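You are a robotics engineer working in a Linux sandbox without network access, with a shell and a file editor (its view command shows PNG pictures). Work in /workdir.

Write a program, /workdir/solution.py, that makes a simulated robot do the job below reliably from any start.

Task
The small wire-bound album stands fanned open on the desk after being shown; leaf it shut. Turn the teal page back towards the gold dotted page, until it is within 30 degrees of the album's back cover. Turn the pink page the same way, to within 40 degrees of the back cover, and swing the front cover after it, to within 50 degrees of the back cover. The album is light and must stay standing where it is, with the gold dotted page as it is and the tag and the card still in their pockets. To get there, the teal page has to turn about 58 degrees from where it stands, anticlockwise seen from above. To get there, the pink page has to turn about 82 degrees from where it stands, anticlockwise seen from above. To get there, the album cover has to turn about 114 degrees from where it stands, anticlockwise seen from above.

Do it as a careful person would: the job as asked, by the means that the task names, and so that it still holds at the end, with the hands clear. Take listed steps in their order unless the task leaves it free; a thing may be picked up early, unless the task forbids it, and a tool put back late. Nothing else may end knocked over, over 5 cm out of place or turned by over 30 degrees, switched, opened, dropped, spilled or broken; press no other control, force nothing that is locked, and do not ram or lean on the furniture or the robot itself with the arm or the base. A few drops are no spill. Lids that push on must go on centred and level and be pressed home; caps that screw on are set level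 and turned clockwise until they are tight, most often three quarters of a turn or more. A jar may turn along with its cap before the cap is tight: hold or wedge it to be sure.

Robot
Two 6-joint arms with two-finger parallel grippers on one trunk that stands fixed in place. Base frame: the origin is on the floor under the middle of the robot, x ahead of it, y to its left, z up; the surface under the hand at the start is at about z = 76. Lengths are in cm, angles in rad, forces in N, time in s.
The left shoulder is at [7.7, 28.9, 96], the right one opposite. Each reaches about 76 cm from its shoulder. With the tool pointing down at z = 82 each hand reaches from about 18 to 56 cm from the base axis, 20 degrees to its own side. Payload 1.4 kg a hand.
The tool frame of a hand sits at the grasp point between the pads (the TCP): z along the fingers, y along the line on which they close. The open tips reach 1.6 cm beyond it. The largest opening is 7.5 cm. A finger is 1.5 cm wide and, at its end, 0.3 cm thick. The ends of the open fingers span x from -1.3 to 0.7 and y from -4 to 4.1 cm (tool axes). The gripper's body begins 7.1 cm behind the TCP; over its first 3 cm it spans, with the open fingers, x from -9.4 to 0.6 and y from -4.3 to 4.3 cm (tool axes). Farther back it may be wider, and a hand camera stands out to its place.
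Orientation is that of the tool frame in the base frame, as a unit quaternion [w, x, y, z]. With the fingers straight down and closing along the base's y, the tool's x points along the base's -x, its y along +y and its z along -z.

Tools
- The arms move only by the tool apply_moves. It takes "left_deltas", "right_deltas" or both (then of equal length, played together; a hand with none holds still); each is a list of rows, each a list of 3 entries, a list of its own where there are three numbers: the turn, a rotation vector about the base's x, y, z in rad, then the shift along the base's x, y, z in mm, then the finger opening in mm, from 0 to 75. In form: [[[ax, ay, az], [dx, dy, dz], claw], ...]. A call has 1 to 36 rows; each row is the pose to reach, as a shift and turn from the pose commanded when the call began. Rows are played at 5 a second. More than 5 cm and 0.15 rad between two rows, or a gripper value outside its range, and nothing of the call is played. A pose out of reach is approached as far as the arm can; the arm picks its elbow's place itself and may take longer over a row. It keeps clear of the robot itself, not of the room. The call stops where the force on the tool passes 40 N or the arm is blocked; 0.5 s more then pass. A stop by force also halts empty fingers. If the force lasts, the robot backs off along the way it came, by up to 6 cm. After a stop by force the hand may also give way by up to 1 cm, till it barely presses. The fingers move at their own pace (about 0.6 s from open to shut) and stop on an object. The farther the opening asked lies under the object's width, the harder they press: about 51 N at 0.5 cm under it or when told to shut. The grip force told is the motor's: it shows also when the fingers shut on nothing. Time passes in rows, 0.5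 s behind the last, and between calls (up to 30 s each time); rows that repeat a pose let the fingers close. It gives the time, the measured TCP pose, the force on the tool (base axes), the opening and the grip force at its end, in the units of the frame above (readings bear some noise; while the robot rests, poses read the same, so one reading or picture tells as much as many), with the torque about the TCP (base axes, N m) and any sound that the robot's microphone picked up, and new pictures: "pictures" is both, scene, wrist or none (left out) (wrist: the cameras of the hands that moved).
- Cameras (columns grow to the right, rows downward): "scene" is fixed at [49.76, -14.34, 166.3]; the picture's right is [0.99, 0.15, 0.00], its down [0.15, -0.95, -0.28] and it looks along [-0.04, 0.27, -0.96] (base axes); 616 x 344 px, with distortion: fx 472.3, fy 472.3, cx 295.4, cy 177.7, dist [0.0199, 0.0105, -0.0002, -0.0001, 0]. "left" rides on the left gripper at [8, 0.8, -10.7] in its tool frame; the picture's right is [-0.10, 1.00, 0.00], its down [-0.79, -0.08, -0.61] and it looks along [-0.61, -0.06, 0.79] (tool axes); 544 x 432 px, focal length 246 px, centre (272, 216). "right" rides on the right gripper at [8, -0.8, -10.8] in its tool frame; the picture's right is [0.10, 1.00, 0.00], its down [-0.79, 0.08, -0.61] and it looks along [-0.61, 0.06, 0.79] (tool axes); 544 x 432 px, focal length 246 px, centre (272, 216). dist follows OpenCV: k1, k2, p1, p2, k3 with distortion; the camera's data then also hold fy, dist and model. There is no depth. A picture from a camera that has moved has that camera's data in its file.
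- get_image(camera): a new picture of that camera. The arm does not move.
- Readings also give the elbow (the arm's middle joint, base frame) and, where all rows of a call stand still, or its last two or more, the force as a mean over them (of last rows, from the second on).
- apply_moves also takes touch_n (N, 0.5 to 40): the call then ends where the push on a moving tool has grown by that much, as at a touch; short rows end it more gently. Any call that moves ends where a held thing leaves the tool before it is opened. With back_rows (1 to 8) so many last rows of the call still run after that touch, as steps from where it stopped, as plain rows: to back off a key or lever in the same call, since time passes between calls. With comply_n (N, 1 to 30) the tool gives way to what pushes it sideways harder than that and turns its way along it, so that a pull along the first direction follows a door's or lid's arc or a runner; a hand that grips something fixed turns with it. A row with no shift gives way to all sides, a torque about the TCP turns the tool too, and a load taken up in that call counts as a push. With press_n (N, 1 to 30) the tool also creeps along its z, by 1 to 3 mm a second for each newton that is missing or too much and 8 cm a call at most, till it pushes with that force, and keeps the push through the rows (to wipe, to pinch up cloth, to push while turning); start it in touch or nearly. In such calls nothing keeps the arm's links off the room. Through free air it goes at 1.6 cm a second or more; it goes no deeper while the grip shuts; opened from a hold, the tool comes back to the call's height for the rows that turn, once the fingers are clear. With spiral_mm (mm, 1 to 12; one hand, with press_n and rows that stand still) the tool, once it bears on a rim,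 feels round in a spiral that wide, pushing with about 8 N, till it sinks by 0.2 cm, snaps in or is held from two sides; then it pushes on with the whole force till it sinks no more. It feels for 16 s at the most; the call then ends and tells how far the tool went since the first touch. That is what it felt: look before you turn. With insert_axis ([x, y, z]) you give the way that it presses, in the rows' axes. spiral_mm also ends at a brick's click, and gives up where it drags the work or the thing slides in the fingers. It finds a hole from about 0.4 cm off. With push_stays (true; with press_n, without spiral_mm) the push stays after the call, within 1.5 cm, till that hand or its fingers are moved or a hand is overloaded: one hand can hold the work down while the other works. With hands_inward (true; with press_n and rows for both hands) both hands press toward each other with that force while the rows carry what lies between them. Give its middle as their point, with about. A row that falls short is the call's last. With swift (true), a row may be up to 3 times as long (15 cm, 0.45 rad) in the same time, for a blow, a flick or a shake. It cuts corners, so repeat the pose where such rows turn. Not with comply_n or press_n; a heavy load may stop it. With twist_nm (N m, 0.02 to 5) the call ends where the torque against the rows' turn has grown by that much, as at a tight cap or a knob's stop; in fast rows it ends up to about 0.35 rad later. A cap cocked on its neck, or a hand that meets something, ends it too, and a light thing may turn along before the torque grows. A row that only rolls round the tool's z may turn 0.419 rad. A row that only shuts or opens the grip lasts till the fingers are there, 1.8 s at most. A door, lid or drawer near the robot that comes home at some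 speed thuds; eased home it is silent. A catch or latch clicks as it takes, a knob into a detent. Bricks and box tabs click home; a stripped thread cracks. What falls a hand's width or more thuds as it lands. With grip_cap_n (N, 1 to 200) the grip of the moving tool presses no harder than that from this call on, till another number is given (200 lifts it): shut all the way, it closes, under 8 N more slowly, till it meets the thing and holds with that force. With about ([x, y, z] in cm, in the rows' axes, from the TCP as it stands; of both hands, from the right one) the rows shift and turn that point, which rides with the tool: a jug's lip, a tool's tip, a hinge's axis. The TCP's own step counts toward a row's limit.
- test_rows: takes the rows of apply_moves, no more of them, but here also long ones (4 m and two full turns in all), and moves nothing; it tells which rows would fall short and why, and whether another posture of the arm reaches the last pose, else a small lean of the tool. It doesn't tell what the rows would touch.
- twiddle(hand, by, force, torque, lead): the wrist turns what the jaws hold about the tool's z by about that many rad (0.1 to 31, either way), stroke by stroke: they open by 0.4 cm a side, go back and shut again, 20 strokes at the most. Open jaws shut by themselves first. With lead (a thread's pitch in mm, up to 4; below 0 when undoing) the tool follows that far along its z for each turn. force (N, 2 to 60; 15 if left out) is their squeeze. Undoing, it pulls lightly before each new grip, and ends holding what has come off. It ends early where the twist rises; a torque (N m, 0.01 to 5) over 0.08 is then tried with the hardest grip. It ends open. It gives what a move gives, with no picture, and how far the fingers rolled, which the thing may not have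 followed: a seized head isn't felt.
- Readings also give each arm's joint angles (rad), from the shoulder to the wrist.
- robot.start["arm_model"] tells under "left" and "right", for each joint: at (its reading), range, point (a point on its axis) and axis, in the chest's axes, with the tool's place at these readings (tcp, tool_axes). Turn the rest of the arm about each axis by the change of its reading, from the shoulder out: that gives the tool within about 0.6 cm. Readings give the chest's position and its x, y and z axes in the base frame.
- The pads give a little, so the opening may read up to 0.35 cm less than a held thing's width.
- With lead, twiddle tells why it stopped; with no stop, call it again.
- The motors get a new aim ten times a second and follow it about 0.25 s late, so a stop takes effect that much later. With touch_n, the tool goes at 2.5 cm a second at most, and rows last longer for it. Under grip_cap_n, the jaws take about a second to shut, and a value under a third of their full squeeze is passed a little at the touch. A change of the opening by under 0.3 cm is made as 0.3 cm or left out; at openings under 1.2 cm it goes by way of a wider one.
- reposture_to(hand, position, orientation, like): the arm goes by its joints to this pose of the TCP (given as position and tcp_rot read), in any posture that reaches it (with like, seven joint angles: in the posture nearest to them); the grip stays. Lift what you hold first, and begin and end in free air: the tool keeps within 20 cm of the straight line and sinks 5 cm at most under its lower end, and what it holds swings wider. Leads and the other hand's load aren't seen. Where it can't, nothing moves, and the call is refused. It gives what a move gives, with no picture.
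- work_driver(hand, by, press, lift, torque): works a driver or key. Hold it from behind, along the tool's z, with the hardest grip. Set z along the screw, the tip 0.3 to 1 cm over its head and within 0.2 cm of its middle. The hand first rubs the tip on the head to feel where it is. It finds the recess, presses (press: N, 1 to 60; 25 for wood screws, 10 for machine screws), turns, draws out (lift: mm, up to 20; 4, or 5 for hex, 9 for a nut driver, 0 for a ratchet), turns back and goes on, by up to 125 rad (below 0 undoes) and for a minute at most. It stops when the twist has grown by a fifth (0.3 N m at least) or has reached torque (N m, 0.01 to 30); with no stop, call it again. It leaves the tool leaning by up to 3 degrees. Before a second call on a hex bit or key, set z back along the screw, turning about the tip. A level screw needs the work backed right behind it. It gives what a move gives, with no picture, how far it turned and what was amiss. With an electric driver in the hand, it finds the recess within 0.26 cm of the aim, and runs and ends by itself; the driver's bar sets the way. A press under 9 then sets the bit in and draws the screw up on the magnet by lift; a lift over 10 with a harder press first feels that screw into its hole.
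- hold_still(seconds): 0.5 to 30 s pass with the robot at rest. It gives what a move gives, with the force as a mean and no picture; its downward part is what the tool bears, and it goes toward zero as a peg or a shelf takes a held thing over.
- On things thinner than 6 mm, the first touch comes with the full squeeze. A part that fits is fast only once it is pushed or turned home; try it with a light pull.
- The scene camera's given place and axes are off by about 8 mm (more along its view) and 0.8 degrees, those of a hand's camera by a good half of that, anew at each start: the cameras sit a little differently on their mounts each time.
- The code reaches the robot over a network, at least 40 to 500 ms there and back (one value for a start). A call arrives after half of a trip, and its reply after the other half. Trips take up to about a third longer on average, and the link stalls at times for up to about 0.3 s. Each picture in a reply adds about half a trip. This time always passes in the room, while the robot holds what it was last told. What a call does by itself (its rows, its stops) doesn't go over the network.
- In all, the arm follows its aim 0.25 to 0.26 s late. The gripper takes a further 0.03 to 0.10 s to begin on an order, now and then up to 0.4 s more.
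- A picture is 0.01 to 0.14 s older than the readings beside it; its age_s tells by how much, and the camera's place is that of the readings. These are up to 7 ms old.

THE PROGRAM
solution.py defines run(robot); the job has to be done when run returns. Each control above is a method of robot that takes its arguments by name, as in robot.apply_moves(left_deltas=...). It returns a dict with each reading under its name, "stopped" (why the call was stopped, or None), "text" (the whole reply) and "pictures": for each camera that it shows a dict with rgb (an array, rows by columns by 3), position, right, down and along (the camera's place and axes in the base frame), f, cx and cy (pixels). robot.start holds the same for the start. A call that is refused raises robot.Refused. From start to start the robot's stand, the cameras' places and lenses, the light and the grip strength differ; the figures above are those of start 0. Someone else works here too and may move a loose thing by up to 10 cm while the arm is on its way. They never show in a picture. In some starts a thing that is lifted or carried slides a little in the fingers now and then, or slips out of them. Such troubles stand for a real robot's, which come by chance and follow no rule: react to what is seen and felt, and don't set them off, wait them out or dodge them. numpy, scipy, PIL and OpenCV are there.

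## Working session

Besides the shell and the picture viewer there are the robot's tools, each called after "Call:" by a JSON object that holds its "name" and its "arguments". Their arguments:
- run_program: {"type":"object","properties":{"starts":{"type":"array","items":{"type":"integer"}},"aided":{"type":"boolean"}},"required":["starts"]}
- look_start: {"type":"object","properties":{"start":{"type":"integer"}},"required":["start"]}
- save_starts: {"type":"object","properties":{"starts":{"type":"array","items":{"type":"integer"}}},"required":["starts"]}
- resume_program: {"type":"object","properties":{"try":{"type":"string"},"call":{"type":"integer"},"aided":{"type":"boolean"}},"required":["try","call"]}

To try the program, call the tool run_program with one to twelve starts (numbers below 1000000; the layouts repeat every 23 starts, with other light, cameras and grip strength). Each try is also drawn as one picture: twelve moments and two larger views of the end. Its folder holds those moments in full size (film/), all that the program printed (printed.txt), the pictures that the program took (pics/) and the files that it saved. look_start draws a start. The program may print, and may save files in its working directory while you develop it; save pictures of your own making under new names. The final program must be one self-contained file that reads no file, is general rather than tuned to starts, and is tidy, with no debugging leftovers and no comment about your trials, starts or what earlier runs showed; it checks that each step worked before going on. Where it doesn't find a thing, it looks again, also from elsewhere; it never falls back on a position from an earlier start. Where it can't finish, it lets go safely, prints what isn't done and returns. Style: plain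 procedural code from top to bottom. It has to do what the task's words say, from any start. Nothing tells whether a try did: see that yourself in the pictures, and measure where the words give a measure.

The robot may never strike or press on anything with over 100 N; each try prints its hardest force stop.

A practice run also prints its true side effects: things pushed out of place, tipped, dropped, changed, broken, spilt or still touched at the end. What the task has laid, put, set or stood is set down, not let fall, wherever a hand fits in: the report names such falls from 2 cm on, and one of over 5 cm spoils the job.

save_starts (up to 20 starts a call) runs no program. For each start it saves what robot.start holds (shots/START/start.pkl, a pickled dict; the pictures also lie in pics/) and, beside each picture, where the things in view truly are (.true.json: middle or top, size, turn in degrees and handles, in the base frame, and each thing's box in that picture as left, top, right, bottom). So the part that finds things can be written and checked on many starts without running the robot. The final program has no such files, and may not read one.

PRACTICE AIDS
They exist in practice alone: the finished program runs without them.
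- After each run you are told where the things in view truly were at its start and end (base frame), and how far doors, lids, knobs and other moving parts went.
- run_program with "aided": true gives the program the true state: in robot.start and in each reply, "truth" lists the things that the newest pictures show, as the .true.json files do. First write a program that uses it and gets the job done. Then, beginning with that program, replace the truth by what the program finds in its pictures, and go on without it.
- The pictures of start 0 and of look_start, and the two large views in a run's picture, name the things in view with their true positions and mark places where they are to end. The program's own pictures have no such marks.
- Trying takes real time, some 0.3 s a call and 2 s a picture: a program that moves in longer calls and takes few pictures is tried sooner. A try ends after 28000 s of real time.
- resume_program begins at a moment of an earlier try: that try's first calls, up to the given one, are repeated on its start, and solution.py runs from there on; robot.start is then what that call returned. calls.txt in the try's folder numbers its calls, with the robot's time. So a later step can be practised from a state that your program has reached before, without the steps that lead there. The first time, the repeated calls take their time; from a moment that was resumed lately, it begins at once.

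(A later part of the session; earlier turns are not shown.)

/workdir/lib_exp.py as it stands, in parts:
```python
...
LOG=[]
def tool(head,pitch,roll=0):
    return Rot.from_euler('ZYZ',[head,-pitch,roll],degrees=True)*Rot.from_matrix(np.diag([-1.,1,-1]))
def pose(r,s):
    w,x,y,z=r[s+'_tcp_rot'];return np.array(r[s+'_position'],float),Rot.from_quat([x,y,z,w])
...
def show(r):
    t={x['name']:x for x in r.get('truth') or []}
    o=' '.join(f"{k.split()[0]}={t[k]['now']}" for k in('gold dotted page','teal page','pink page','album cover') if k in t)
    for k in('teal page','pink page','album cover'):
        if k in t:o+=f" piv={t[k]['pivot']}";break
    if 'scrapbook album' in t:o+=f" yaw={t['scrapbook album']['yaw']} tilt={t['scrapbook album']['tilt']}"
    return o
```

View /workdir/pics/a.png

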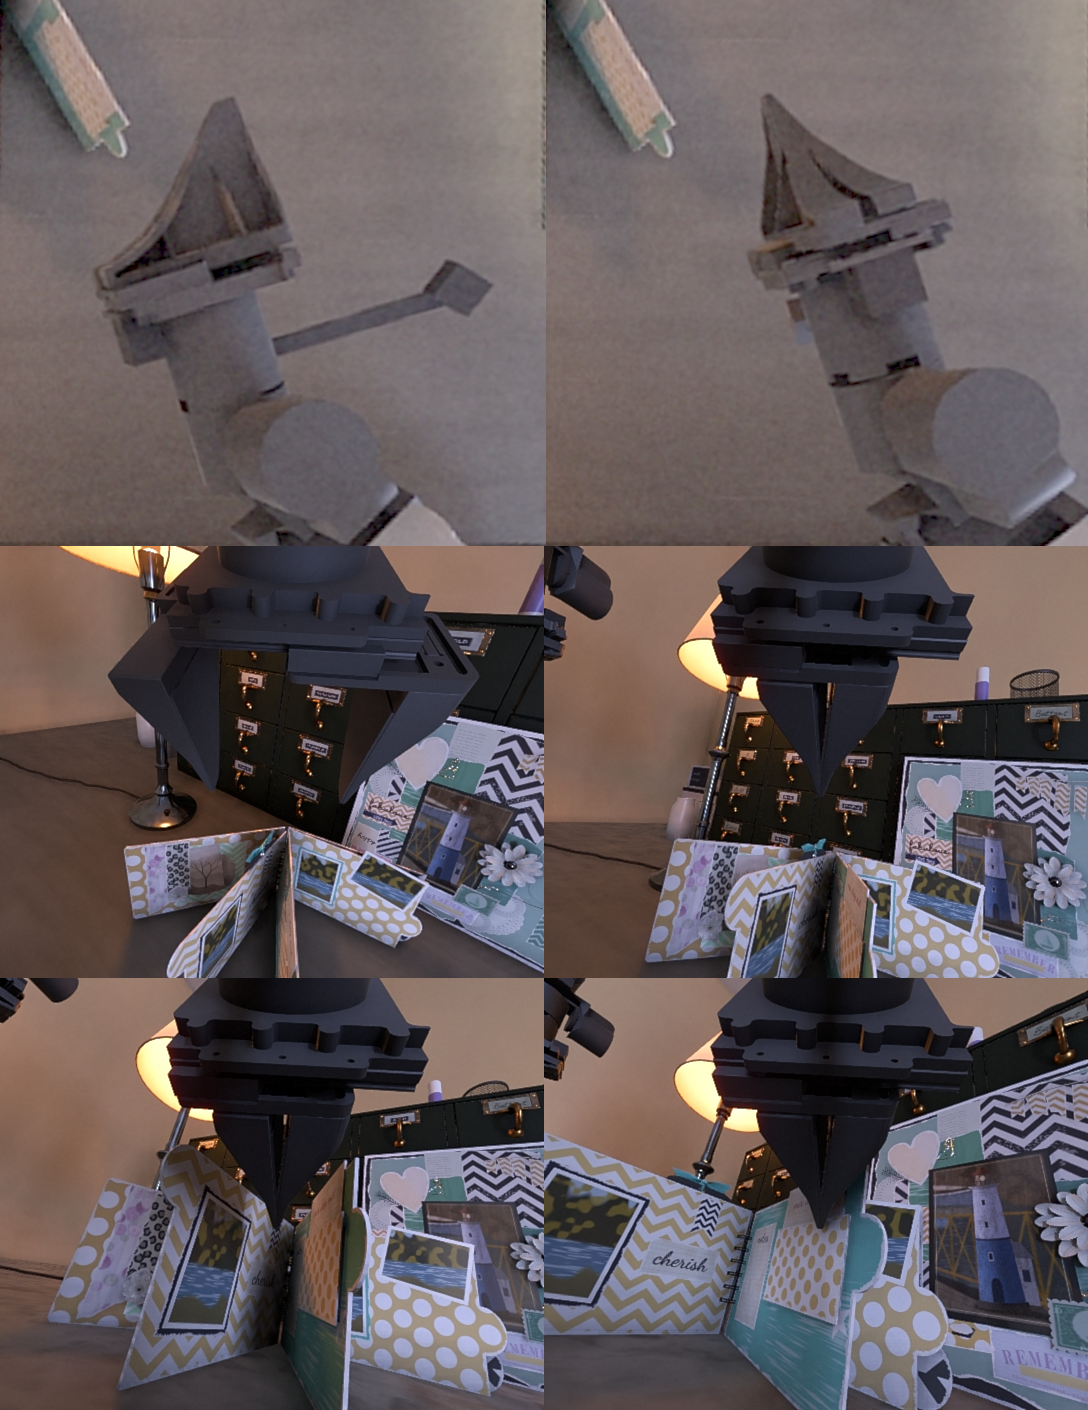

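```bash
cd /workdir; cat > body2.py <<'E'
def run(robot):
    import pickle
    state={'r':robot.start}
    def rows_to(s,way,step,rstep):
        p0,R0=pose(state['r'],s);p,R=p0,R0;rows=[]
        for P,Q in way:
            P=np.array(P,float);v=(Q*R.inv()).as_rotvec()
            n=max(1,int(np.ceil(max(np.linalg.norm(P-p)/step,np.linalg.norm(v)/rstep))))
            rows+=[[(Rot.from_rotvec(v*i/n)*R*R0.inv()).as_rotvec().tolist(),((p+(P-p)*i/n-p0)*10).tolist(),0] for i in range(1,n+1)]
            p,R=P,Q
        return rows
    def mv(s,way,step=4,rstep=0.13,**kw):
        rows=rows_to(s,way,step,rstep)
        r=robot.apply_moves(**{s+'_deltas':rows},**kw);state['r']=r
        p,R=pose(r,s);P,Q=way[-1]
        print(s,len(rows),'cmd',np.array(P),'err',p-P,'rot',np.degrees((R*Q.inv()).as_rotvec()),'q',r[s+'_joint angles'],r['stopped'],[v for k,v in r.items() if 'reach' in k],show(r) if 'pictures' in kw else '')
        if 'pictures' in kw:LOG.append(dict(r))
        return r
    def park(s,**kw):
        g=1 if s=='left' else -1
        return mv(s,[([32,g*42,100],tool(g*25,35))],**kw)
    park('left');r=park('right',pictures='scene')
    t={x['name']:x for x in robot.start['truth']};piv=np.array(t['teal page']['pivot'][:2])
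    def at(s,a,r,z,dmin):
        d=np.radians(-80-a);T=np.array([piv[0]+r*np.cos(d),piv[1]+r*np.sin(d),z])
        hd=np.degrees(np.arctan2(T[1]-(30 if s=='left' else -30),T[0]-6));rad=100-a
        Q=tool(np.clip(hd,rad-110,rad-dmin),60)
        return T-Q.apply([0,0,1.6]),Q
    for s,a0,a1 in (('right',85,34),('right',50,19),('left',120,42),('left',58,26),('left',157,52),('left',70,34)):
        way=[at(s,a0,22,96,5),at(s,a0,14.5,84,5)]+[at(s,a,14.5,84,min(20,5+(a0-a))) for a in np.linspace(a0,a1,12)]
        tr=robot.test_rows(**{s+'_deltas':rows_to(s,way,400,10)})
        print('TEST',tr)
        mv(s,way[:1],pictures='both')
        mv(s,way[1:2],step=1.5,pictures='scene')
        mv(s,[at(s,a,14.5,84,min(20,5+(a0-a))) for a in np.linspace(a0,a1,int((a0-a1)/4))[1:]],pictures='both')
        mv(s,[at(s,a1+12,14.5,84,20),at(s,a1+15,20,96,20)],step=2)
        park(s,pictures='scene')
    pickle.dump(LOG,open('log.pkl','wb'))
E
cat lib_exp.py body2.py > solution.py
```

```text
(no output)
```

Call:
{"name": "run_program", "arguments": {"starts": [4], "aided": true}}

```text
start 4: the program ran to its end; ended at 99 s after 38 calls; force stops 0; side effects: none; picture: runs/005_start4/film.png
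truly, at the start (base frame, cm): teal page middle [54.4, -7.2, 82.3], turned to 70.0 degrees (shut 0.0, open 182.0); pink page middle [53.7, -2.0, 82.0], turned to 100.0 degrees (shut 0.0, open 186.0); album cover middle [55.2, 4.8, 82.2], turned to 139.3 degrees (shut 0.0, open 194.0); journal card middle [51.7, -8.7, 84.8], turned -150.0 degrees; dotted tag middle [56.6, -1.8, 84.0], turned -180.0 degrees; gold dotted page middle [64.5, -11.6, 82.6], turned to 3.2 degrees (shut 0.0, open 178.0); scrapbook album middle [64.5, -11.2, 82.2], turned -90.0 degrees; metal table lamp middle [65.0, 28.4, 108.1], turned -90.0 degrees
truly, at the end (base frame, cm): teal page middle [61.6, -12.2, 82.3], turned to 19.2 degrees (shut 0.0, open 182.0); pink page middle [60.3, -11.2, 82.0], turned to 25.7 degrees (shut 0.0, open 186.0); album cover middle [58.5, -11.7, 82.2], turned to 32.2 degrees (shut 0.0, open 194.0); blank chipboard tag middle [48.8, -54.0, 76.4], turned -87.0 degrees; metal table lamp middle [65.0, 28.4, 108.1], turned -90.0 degrees; blank chipboard tag middle [49.2, -63.5, 76.4], turned -92.0 degrees; craft mat middle [53.0, -63.5, 76.1], turned -90.0 degrees; lid middle [69.6, -49.0, 85.6], turned -112.0 degrees; lamp button middle [62.6, 24.3, 78.9], slid to -0.0 (shut 0.0, open 0.4); blank chipboard tag middle [49.6, -73.0, 76.4], turned -85.0 degrees; lid middle [69.0, -58.2, 85.6], turned -59.0 degrees; journal card middle [61.0, -15.0, 84.8], turned -99.0 degrees; white paint bottle middle [69.6, -49.0, 81.0], turned -112.0 degrees; metal table lamp cord middle [54.9, 69.4, 76.9]; lid middle [71.2, -53.6, 85.6], turned -80.0 degrees
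truly, parts that move: teal page turns from 0 (shut) to 182 (open) degrees: 70 at the start, 19.2 to 70 on the way, 19.2 at the end; pink page turns from 0 (shut) to 186 (open) degrees: 100 at the start, 25.3 to 101.5 on the way, 25.7 at the end; album cover turns from 0 (shut) to 194 (open) degrees: 139.3 at the start, 32.2 to 141.2 on the way, 32.2 at the end; gold dotted page turns from 0 (shut) to 178 (open) degrees: 3.2 at the start, 2.6 to 3.5 on the way, 2.6 at the end; lamp button slides from 0 (shut) to 4 (open) mm: -0 at the start, -0 to -0 on the way, -0 at the end; tickets drawer slides from 0 (shut) to 240 (open) mm: 0 at the start, 0 to 0 on the way, 0 at the end; twine drawer slides from 0 (shut) to 240 (open) mm: 0 at the start, 0 to 0 on the way, 0 at the end; clips drawer slides from 0 (shut) to 240 (open) mm: -0 at the start, -0 to -0 on the way, -0 at the end
moves': 'turns', 'axis': [0.0, 0.0, -1.0], 'pivot': [62.8, -2.4, 82.2], 'now': 25.5, 'shut_open': [0.0, 186.0]}, {'name': 'album cover', 'centre': [55.8, -9.9, 82.2], 'handles': [[49.8, -17.0, 86.5]], 'moves': 'turns', 'axis': [0.0, 0.0, -1.0], 'pivot': [62.8, -2.4, 82.2], 'now': 50.6, 'shut_open': [0.0, 194.0]}, {'name': 'blank chipboard tag', 'centre': [48.8, -54.0, 76.4], 'size': [7.0, 11.0, 0.2], 'yaw': -87.0, 'tilt': 0, 'foot_top_z': [76.3, 76.4]}, {'name': 'metal table lamp', 'centre': [65.0, 28.4, 108.1], 'size': [14.0, 14.0, 64.3], 'yaw': -90.0, 'tilt': 0, 'foot_top_z': [76.0, 140.3]}, {'name': 'blank chipboard tag', 'centre': [49.2, -63.5, 76.4], 'size': [7.0, 11.0, 0.2], 'yaw': -92.0, 'tilt': 0, 'foot_top_z': [76.3, 76.4]}, {'name': 'craft mat', 'centre': [53.0, -63.5, 76.1], 'size': [30.0, 24.0, 0.3], 'yaw': -90.0, 'tilt': 0, 'foot_top_z': [76.0, 76.3]}, {'name': 'lamp button', 'centre':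 [62.6, 24.3, 78.9], 'handles': [[62.6, 24.3, 79.5]], 'moves': 'slides', 'axis': [0.0, 0.0, -1.0], 'now': -0.0, 'shut_open': [0.0, 0.4]}, {'name': 'blank chipboard tag', 'centre': [49.6, -73.0, 76.4], 'size': [7.0, 11.0, 0.2], 'yaw': -85.0, 'tilt': 0, 'foot_top_z': [76.3, 76.4]}, {'name': 'journal card', 'centre': [61.0, -15.0, 84.8], 'size': [7.8, 0.1, 8.4], 'yaw': -98.0, 'tilt': 0, 'foot_top_z': [80.6, 89.0]}, {'name': 'metal table lamp cord', 'centre': [54.9, 69.4, 76.9], 'corners': [[63.8, 35.3, 76.8], [50.0, 97.8, 80.7], [50.0, 97.7, 80.0], [63.8, 35.3, 76.8]], 'top_z': 85.0}], 'pictures': {}}
left 14 cmd [ 42.83 -11.96  96.8 ] err [-0.01  0.4   0.16] rot [0.24 0.48 0.79] q [0.846, 0.424, 0.0, 1.674, 0.005, 1.578, 0.009] None [] gold=2.6 teal=19.2 pink=25.5 album=50.6 piv=[62.8, -2.4, 82.2] yaw=-90.0 tilt=0
left 10 cmd [49.21 -8.33 84.8 ] err [-0.1  -0.51  0.55] rot [-0.54 -0.62 -0.83] q [0.731, 0.703, 0.0, 1.754, -0.379, 1.564, -0.003] None [] gold=2.6 teal=19.2 pink=25.5 album=50.6 piv=[62.8, -2.4, 82.2] yaw=-90.0 tilt=0
left 8 cmd [ 55.87 -14.33  84.8 ] err [-0.15 -0.1  -0.08] rot [ 0.24  0.02 -0.45] q [0.73, 1.026, 0.0, 1.152, -0.08, 1.569, -0.005] None [] gold=2.6 teal=19.2 pink=25.7 album=32.3 piv=[62.8, -2.4, 82.2] yaw=-90.0 tilt=0
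left 9 cmd [ 49.27 -16.53  96.8 ] err [ 0.48  0.6  -1.93] rot [1.17 1.18 0.79] q [0.81, 0.768, 0.0, 1.194, 0.161, 1.573, 0.003] None [] 
left 16 cmd [ 32  42 100] err [-0.12 -0.34  1.3 ] rot [ 0.69 -1.61 -0.31] q [-0.422, -0.368, 0.0, 2.077, 0.794, 1.576, 0.007] None [] teal=19.2 pink=25.7 album=32.2 piv=[62.8, -2.4, 82.2]
```

View /workdir/runs/005_start4/film.png

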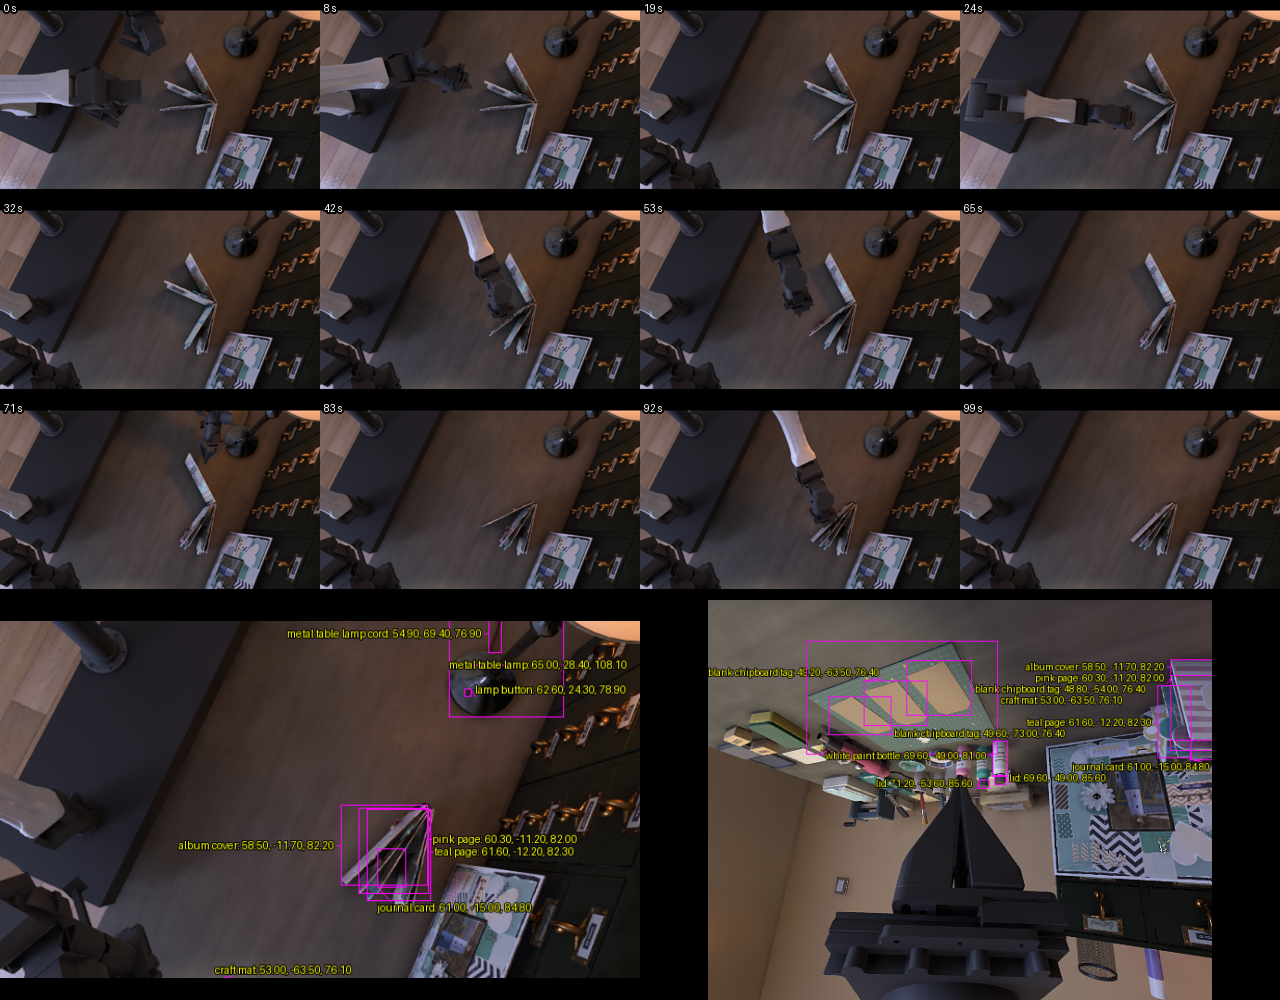

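```bash
cd /workdir/runs/005_start4; grep -v TEST printed.txt | cut -c1-260; grep TEST printed.txt | head -1 | cut -c1-700; ls pics | wc -l; ls pics | head -12
```

```text
left 10 cmd [ 32  42 100] err [ 0.   -0.02  0.24] rot [ 0.25 -0.25  0.13] q [-0.429, -0.342, 0.0, 2.093, 0.775, 1.578, 0.007] None [] 
right 7 cmd [ 32 -42 100] err [-0.05  0.    0.06] rot [ 0.03  0.17 -0.32] q [-0.429, -0.335, 0.0, 2.093, 0.778, 1.58, 0.01] None [] teal=70.0 pink=100.0 album=139.3 piv=[62.8, -2.0, 82.2]
right 9 cmd [40.19 -7.93 96.8 ] err [-0.18 -0.16 -0.25] rot [ 0.04  0.29 -0.02] q [0.731, -0.072, 0.0, 2.264, -0.019, 2.042, 0.304] None [] gold=3.2 teal=70.0 pink=100.0 album=139.3 piv=[62.8, -2.0, 82.2] yaw=-90.0 tilt=0
right 10 cmd [47.43 -5.99 84.8 ] err [-0.16  0.1   0.23] rot [-0.09  0.02  0.02] q [0.646, 0.447, 0.0, 2.196, -0.497, 1.976, 0.246] None [] gold=3.2 teal=70.0 pink=100.0 album=139.3 piv=[62.8, -2.0, 82.2] yaw=-90.0 tilt=0
right 11 cmd [ 55.57 -15.63  84.8 ] err [0.15 0.4  0.3 ] rot [ 0.34 -0.81  0.7 ] q [0.286, 0.534, 0.0, 2.075, -0.531, 1.562, -0.002] None [] gold=3.5 teal=35.0 pink=101.1 album=140.1 piv=[62.7, -2.1, 82.2] yaw=-89.0 tilt=0
right 9 cmd [ 48.88 -17.92  96.8 ] err [ 0.01 -0.17 -1.11] rot [-0.32  1.08 -0.04] q [0.271, 0.049, 0.0, 2.192, -0.126, 1.569, -0.002] None [] 
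right 8 cmd [ 32 -42 100] err [ 0.2  -0.17  0.59] rot [-0.74 -0.92 -0.62] q [-0.429, -0.342, 0.0, 2.086, 0.77, 1.585, 0.012] None [] teal=34.9 pink=101.1 album=140.1 piv=[62.7, -2.1, 82.2]
right 7 cmd [ 47.32 -19.2   96.8 ] err [-0.26 -0.2   0.03] rot [-0.15  0.81 -0.09] q [0.251, -0.052, 0.0, 2.246, -0.086, 1.567, 0.0] None [] gold=3.5 teal=34.9 pink=101.1 album=140.1 piv=[62.7, -2.1, 82.2] yaw=-89.0 tilt=0
right 10 cmd [ 52.17 -13.57  84.8 ] err [-0.03 -0.05  0.17] rot [ 0.06 -0.04  0.13] q [0.34, 0.456, 0.0, 2.203, -0.567, 1.567, -0.002] None [] gold=3.5 teal=34.9 pink=101.1 album=140.1 piv=[62.7, -2.1, 82.2] yaw=-89.0 tilt=0
right 6 cmd [ 59.19 -16.66  84.8 ] err [0.25 0.55 0.52] rot [ 0.07 -1.44  0.58] q [0.255, 0.621, 0.0, 1.916, -0.466, 1.571, -0.005] None [] gold=3.4 teal=19.3 pink=101.5 album=140.2 piv=[62.7, -2.2, 82.2] yaw=-89.0 tilt=0
right 9 cmd [ 53.31 -20.54  96.8 ] err [-0.15 -0.14 -1.32] rot [-0.42  1.53 -0.06] q [0.195, 0.185, 0.0, 2.04, -0.101, 1.573, 0.0] None [] 
right 8 cmd [ 32 -42 100] err [ 0.22 -0.09  0.35] rot [-0.3  -0.13 -0.28] q [-0.428, -0.33, 0.0, 2.079, 0.778, 1.581, 0.009] None [] teal=19.3 pink=101.5 album=140.2 piv=[62.7, -2.2, 82.2]
left 10 cmd [40.98  6.3  96.8 ] err [-0.18  0.37 -0.23] rot [0.12 0.62 0.53] q [0.59, -0.068, 0.0, 2.276, -0.103, 1.571, 0.005] None [] gold=3.4 teal=19.3 pink=101.5 album=140.2 piv=[62.7, -2.2, 82.2] yaw=-89.0 tilt=0
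left 10 cmd [48.    3.69 84.8 ] err [-0.19 -0.23  0.03] rot [ 0.17 -0.13 -0.83] q [0.565, 0.476, 0.0, 2.176, -0.559, 1.566, -0.007] None [] gold=3.4 teal=19.3 pink=101.5 album=140.2 piv=[62.7, -2.2, 82.2] yaw=-89.0 tilt=0
left 18 cmd [ 54.09 -13.37  84.8 ] err [ 0.34 -0.11  0.61] rot [-0.74 -0.93 -0.01] q [0.731, 0.941, 0.0, 1.309, -0.175, 1.569, -0.002] None [] gold=3.3 teal=19.8 pink=41.4 album=141.0 piv=[62.5, -2.2, 82.2] yaw=-88.0 tilt=0
left 9 cmd [ 47.23 -14.62  96.8 ] err [ 0.21  0.17 -1.74] rot [1.15 1.17 0.25] q [0.82, 0.653, 0.0, 1.382, 0.089, 1.571, 0.002] None [] 
left 15 cmd [ 32  42 100] err [-0.26 -0.35  1.06] rot [ 0.56 -1.15 -0.2 ] q [-0.422, -0.368, 0.0, 2.082, 0.796, 1.578, 0.009] None [] teal=19.8 pink=41.3 album=141.0 piv=[62.5, -2.2, 82.2]
left 15 cmd [ 45.54 -15.67  96.8 ] err [0.14 0.29 0.6 ] rot [-0.31 -0.19  0.58] q [0.853, 0.595, 0.0, 1.403, 0.089, 1.574, 0.003] None [] gold=3.3 teal=19.8 pink=41.3 album=141.0 piv=[62.5, -2.2, 82.2] yaw=-88.0 tilt=0
left 10 cmd [ 51.   -10.77  84.8 ] err [ 0.03 -0.36  0.39] rot [-0.07  0.13 -0.55] q [0.738, 0.803, 0.0, 1.566, -0.274, 1.562, -0.002] None [] gold=3.3 teal=19.8 pink=41.3 album=141.0 piv=[62.5, -2.2, 82.2] yaw=-88.0 tilt=0
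left 7 cmd [ 57.68 -15.12  84.8 ] err [-0.04  0.22 -0.24] rot [ 0.32  0.18 -0.33] q [0.733, 1.117, 0.0, 0.977, 0.007, 1.658, 0.049] None [] gold=3.3 teal=19.8 pink=25.3 album=141.2 piv=[62.5, -2.2, 82.2] yaw=-88.0 tilt=0
left 9 cmd [ 51.55 -18.14  96.8 ] err [ 0.14  0.18 -1.99] rot [0.9  1.15 0.74] q [0.812, 0.908, 0.0, 0.948, 0.262, 1.578, 0.009] None [] 
left 16 cmd [ 32  42 100] err [-0.25 -0.28  1.18] rot [ 0.6  -1.37 -0.21] q [-0.424, -0.37, 0.0, 2.082, 0.794, 1.576, 0.007] None [] teal=19.8 pink=25.3 album=141.2 piv=[62.5, -2.2, 82.2]
left 12 cmd [50.17 17.67 96.8 ] err [0.07 0.3  0.37] rot [ 0.53 -0.37  0.45] q [0.037, 0.272, 0.0, 1.799, 0.347, 0.737, -0.712] None [] gold=3.3 teal=19.8 pink=25.3 album=141.2 piv=[62.5, -2.2, 82.2] yaw=-88.0 tilt=0
left 10 cmd [54.25 11.38 84.8 ] err [-0.22 -0.05  0.05] rot [-0.21  0.38 -0.75] q [0.182, 0.635, 0.0, 1.82, -0.127, 0.813, -0.569] None [] gold=3.3 teal=19.8 pink=25.3 album=141.2 piv=[62.5, -2.2, 82.2] yaw=-88.0 tilt=0
left 25 cmd [ 52.07 -11.84  84.8 ] err [0.3  0.07 0.3 ] rot [-0.44 -0.43  0.27] q [0.733, 0.85, 0.0, 1.491, -0.257, 1.571, 0.0] None [] gold=2.6 teal=19.2 pink=25.5 album=50.7 piv=[62.8, -2.4, 82.2] yaw=-90.0 tilt=0
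left 9 cmd [ 45.08 -11.88  96.8 ] err [ 0.01 -0.03 -1.54] rot [ 1.15  1.17 -0.03] q [0.82, 0.517, 0.0, 1.592, 0.014, 1.571, 0.0] None [] 
left 14 cmd [ 32  42 100] err [-0.09 -0.28  0.99] rot [ 0.59 -1.15 -0.3 ] q [-0.424, -0.363, 0.0, 2.084, 0.787, 1.574, 0.005] None [] teal=19.2 pink=25.5 album=50.6 piv=[62.8, -2.4, 82.2]
left 14 cmd [ 42.83 -11.96  96.8 ] err [-0.01  0.4   0.16] rot [0.24 0.48 0.79] q [0.846, 0.424, 0.0, 1.674, 0.005, 1.578, 0.009] None [] gold=2.6 teal=19.2 pink=25.5 album=50.6 piv=[62.8, -2.4, 82.2] yaw=-90.0 tilt=0
left 10 cmd [49.21 -8.33 84.8 ] err [-0.1  -0.51  0.55] rot [-0.54 -0.62 -0.83] q [0.731, 0.703, 0.0, 1.754, -0.379, 1.564, -0.003] None [] gold=2.6 teal=19.2 pink=25.5 album=50.6 piv=[62.8, -2.4, 82.2] yaw=-90.0 tilt=0
left 8 cmd [ 55.87 -14.33  84.8 ] err [-0.15 -0.1  -0.08] rot [ 0.24  0.02 -0.45] q [0.73, 1.026, 0.0, 1.152, -0.08, 1.569, -0.005] None [] gold=2.6 teal=19.2 pink=25.7 album=32.3 piv=[62.8, -2.4, 82.2] yaw=-90.0 tilt=0
left 9 cmd [ 49.27 -16.53  96.8 ] err [ 0.48  0.6  -1.93] rot [1.17 1.18 0.79] q [0.81, 0.768, 0.0, 1.194, 0.161, 1.573, 0.003] None [] 
left 16 cmd [ 32  42 100] err [-0.12 -0.34  1.3 ] rot [ 0.69 -1.61 -0.31] q [-0.422, -0.368, 0.0, 2.077, 0.794, 1.576, 0.007] None [] teal=19.2 pink=25.7 album=32.2 piv=[62.8, -2.4, 82.2]
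TEST {'stopped': None, 'text': 'every row is in reach', 'every row is in reach': '', 'truth': [{'name': 'teal page', 'centre': [54.4, -7.2, 82.3], 'handles': [[46.6, -11.9, 83.6]], 'moves': 'turns', 'axis': [0.0, 0.0, -1.0], 'pivot': [62.8, -2.0, 82.2], 'now': 70.0, 'shut_open': [0.0, 182.0]}, {'name': 'pink page', 'centre': [53.7, -2.0, 82.0], 'handles': [[43.9, -2.2, 86.5]], 'moves': 'turns', 'axis': [0.0, 0.0, -1.0], 'pivot': [62.8, -2.0, 82.2], 'now': 100.0, 'shut_open': [0.0, 186.0]}, {'name': 'album cover', 'centre': [55.2, 4.8, 82.2], 'handles': [[48.0, 10.7, 86.5]], 'moves': 'turns', 'axis': [0.0, 0.0, -1.0], 'pivot': [62.8, -2.0, 82.2], 'now': 139.3, 'shut_open': [0.0, 194.0]}, {'na
80
000_left.json
000_left.png
000_right.json
000_right.png
000_scene.json
000_scene.png
002_scene.json
002_scene.png
004_right.json
004_right.png
004_scene.json
004_scene.png
```

```bash
cd /workdir; python3 - <<'E'
s=open('body2.py').read()
s=s.replace("""    for s,a0,a1 in (('right',85,34),('right',50,19),('left',120,42),('left',58,26),('left',157,52),('left',70,34)):
""","""    rng=np.random.default_rng(int(abs(robot.start['left_position'][0]*1000+robot.start['right_position'][1]*77)))
    def lookout(s):
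        g=1 if s=='left' else -1
        mv(s,[([38,g*12,106],tool(-g*20,20))],pictures='wrist');LOG[-1]['kind']='lookout';park(s)
    LOG[-1]['kind']='park'
    lookout('right');lookout('left')
    t1,t2=rng.uniform(26,45),rng.uniform(13,20);p1,p2=rng.uniform(36,60),t2+rng.uniform(4,10);c1,c2=rng.uniform(45,80),p2+rng.uniform(6,12)
    for s,a0,a1 in (('right',85,t1),('right',t1+17,t2),('left',120,p1),('left',p1+17,p2),('left',157,c1),('left',c1+17,c2)):
""")
s=s.replace("""        tr=robot.test_rows(**{s+'_deltas':rows_to(s,way,400,10)})
        print('TEST',tr)
""","")
s=s.replace("mv(s,way[:1],pictures='both')","mv(s,way[:1],pictures='scene');LOG[-1]['kind']='hover'")
s=s.replace("mv(s,way[1:2],step=1.5,pictures='scene')","mv(s,way[1:2],step=1.5)")
s=s.replace("[1:]],pictures='both')","[1:]],pictures='scene');LOG[-1]['kind']='touch';LOG[-1]['aim']=(s,a1)")
s=s.replace("        park(s,pictures='scene')\n","        park(s,pictures='scene');LOG[-1]['kind']='park'\n        if a1 in (t2,p2,c2):lookout(rng.choice(['left','right']))\n")
s=s.replace("if 'pictures' in kw:LOG.append(dict(r))","if 'pictures' in kw:LOG.append(dict(r,full=robot.test_rows(left_deltas=[[[0,0,0],[0,0,0],0]]).get('truth')))")
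s=s.replace("    pickle.dump(LOG,open('log.pkl','wb'))","    pickle.dump((LOG,robot.start['arm_model']),open('log.pkl','wb'))")
s=s.replace("        print(s,len(rows)","        if r['stopped'] or any('reach' in k for k in r):print(s,len(rows)")
s=s.replace("dict(r,full=robot.test_rows(left_deltas=[[[0,0,0],[0,0,0],0]]).get('truth'))","dict(r)")
open('body3.py','w').write(s)
E
cat lib_exp.py body3.py > solution.py
```

```text
(no output)
```

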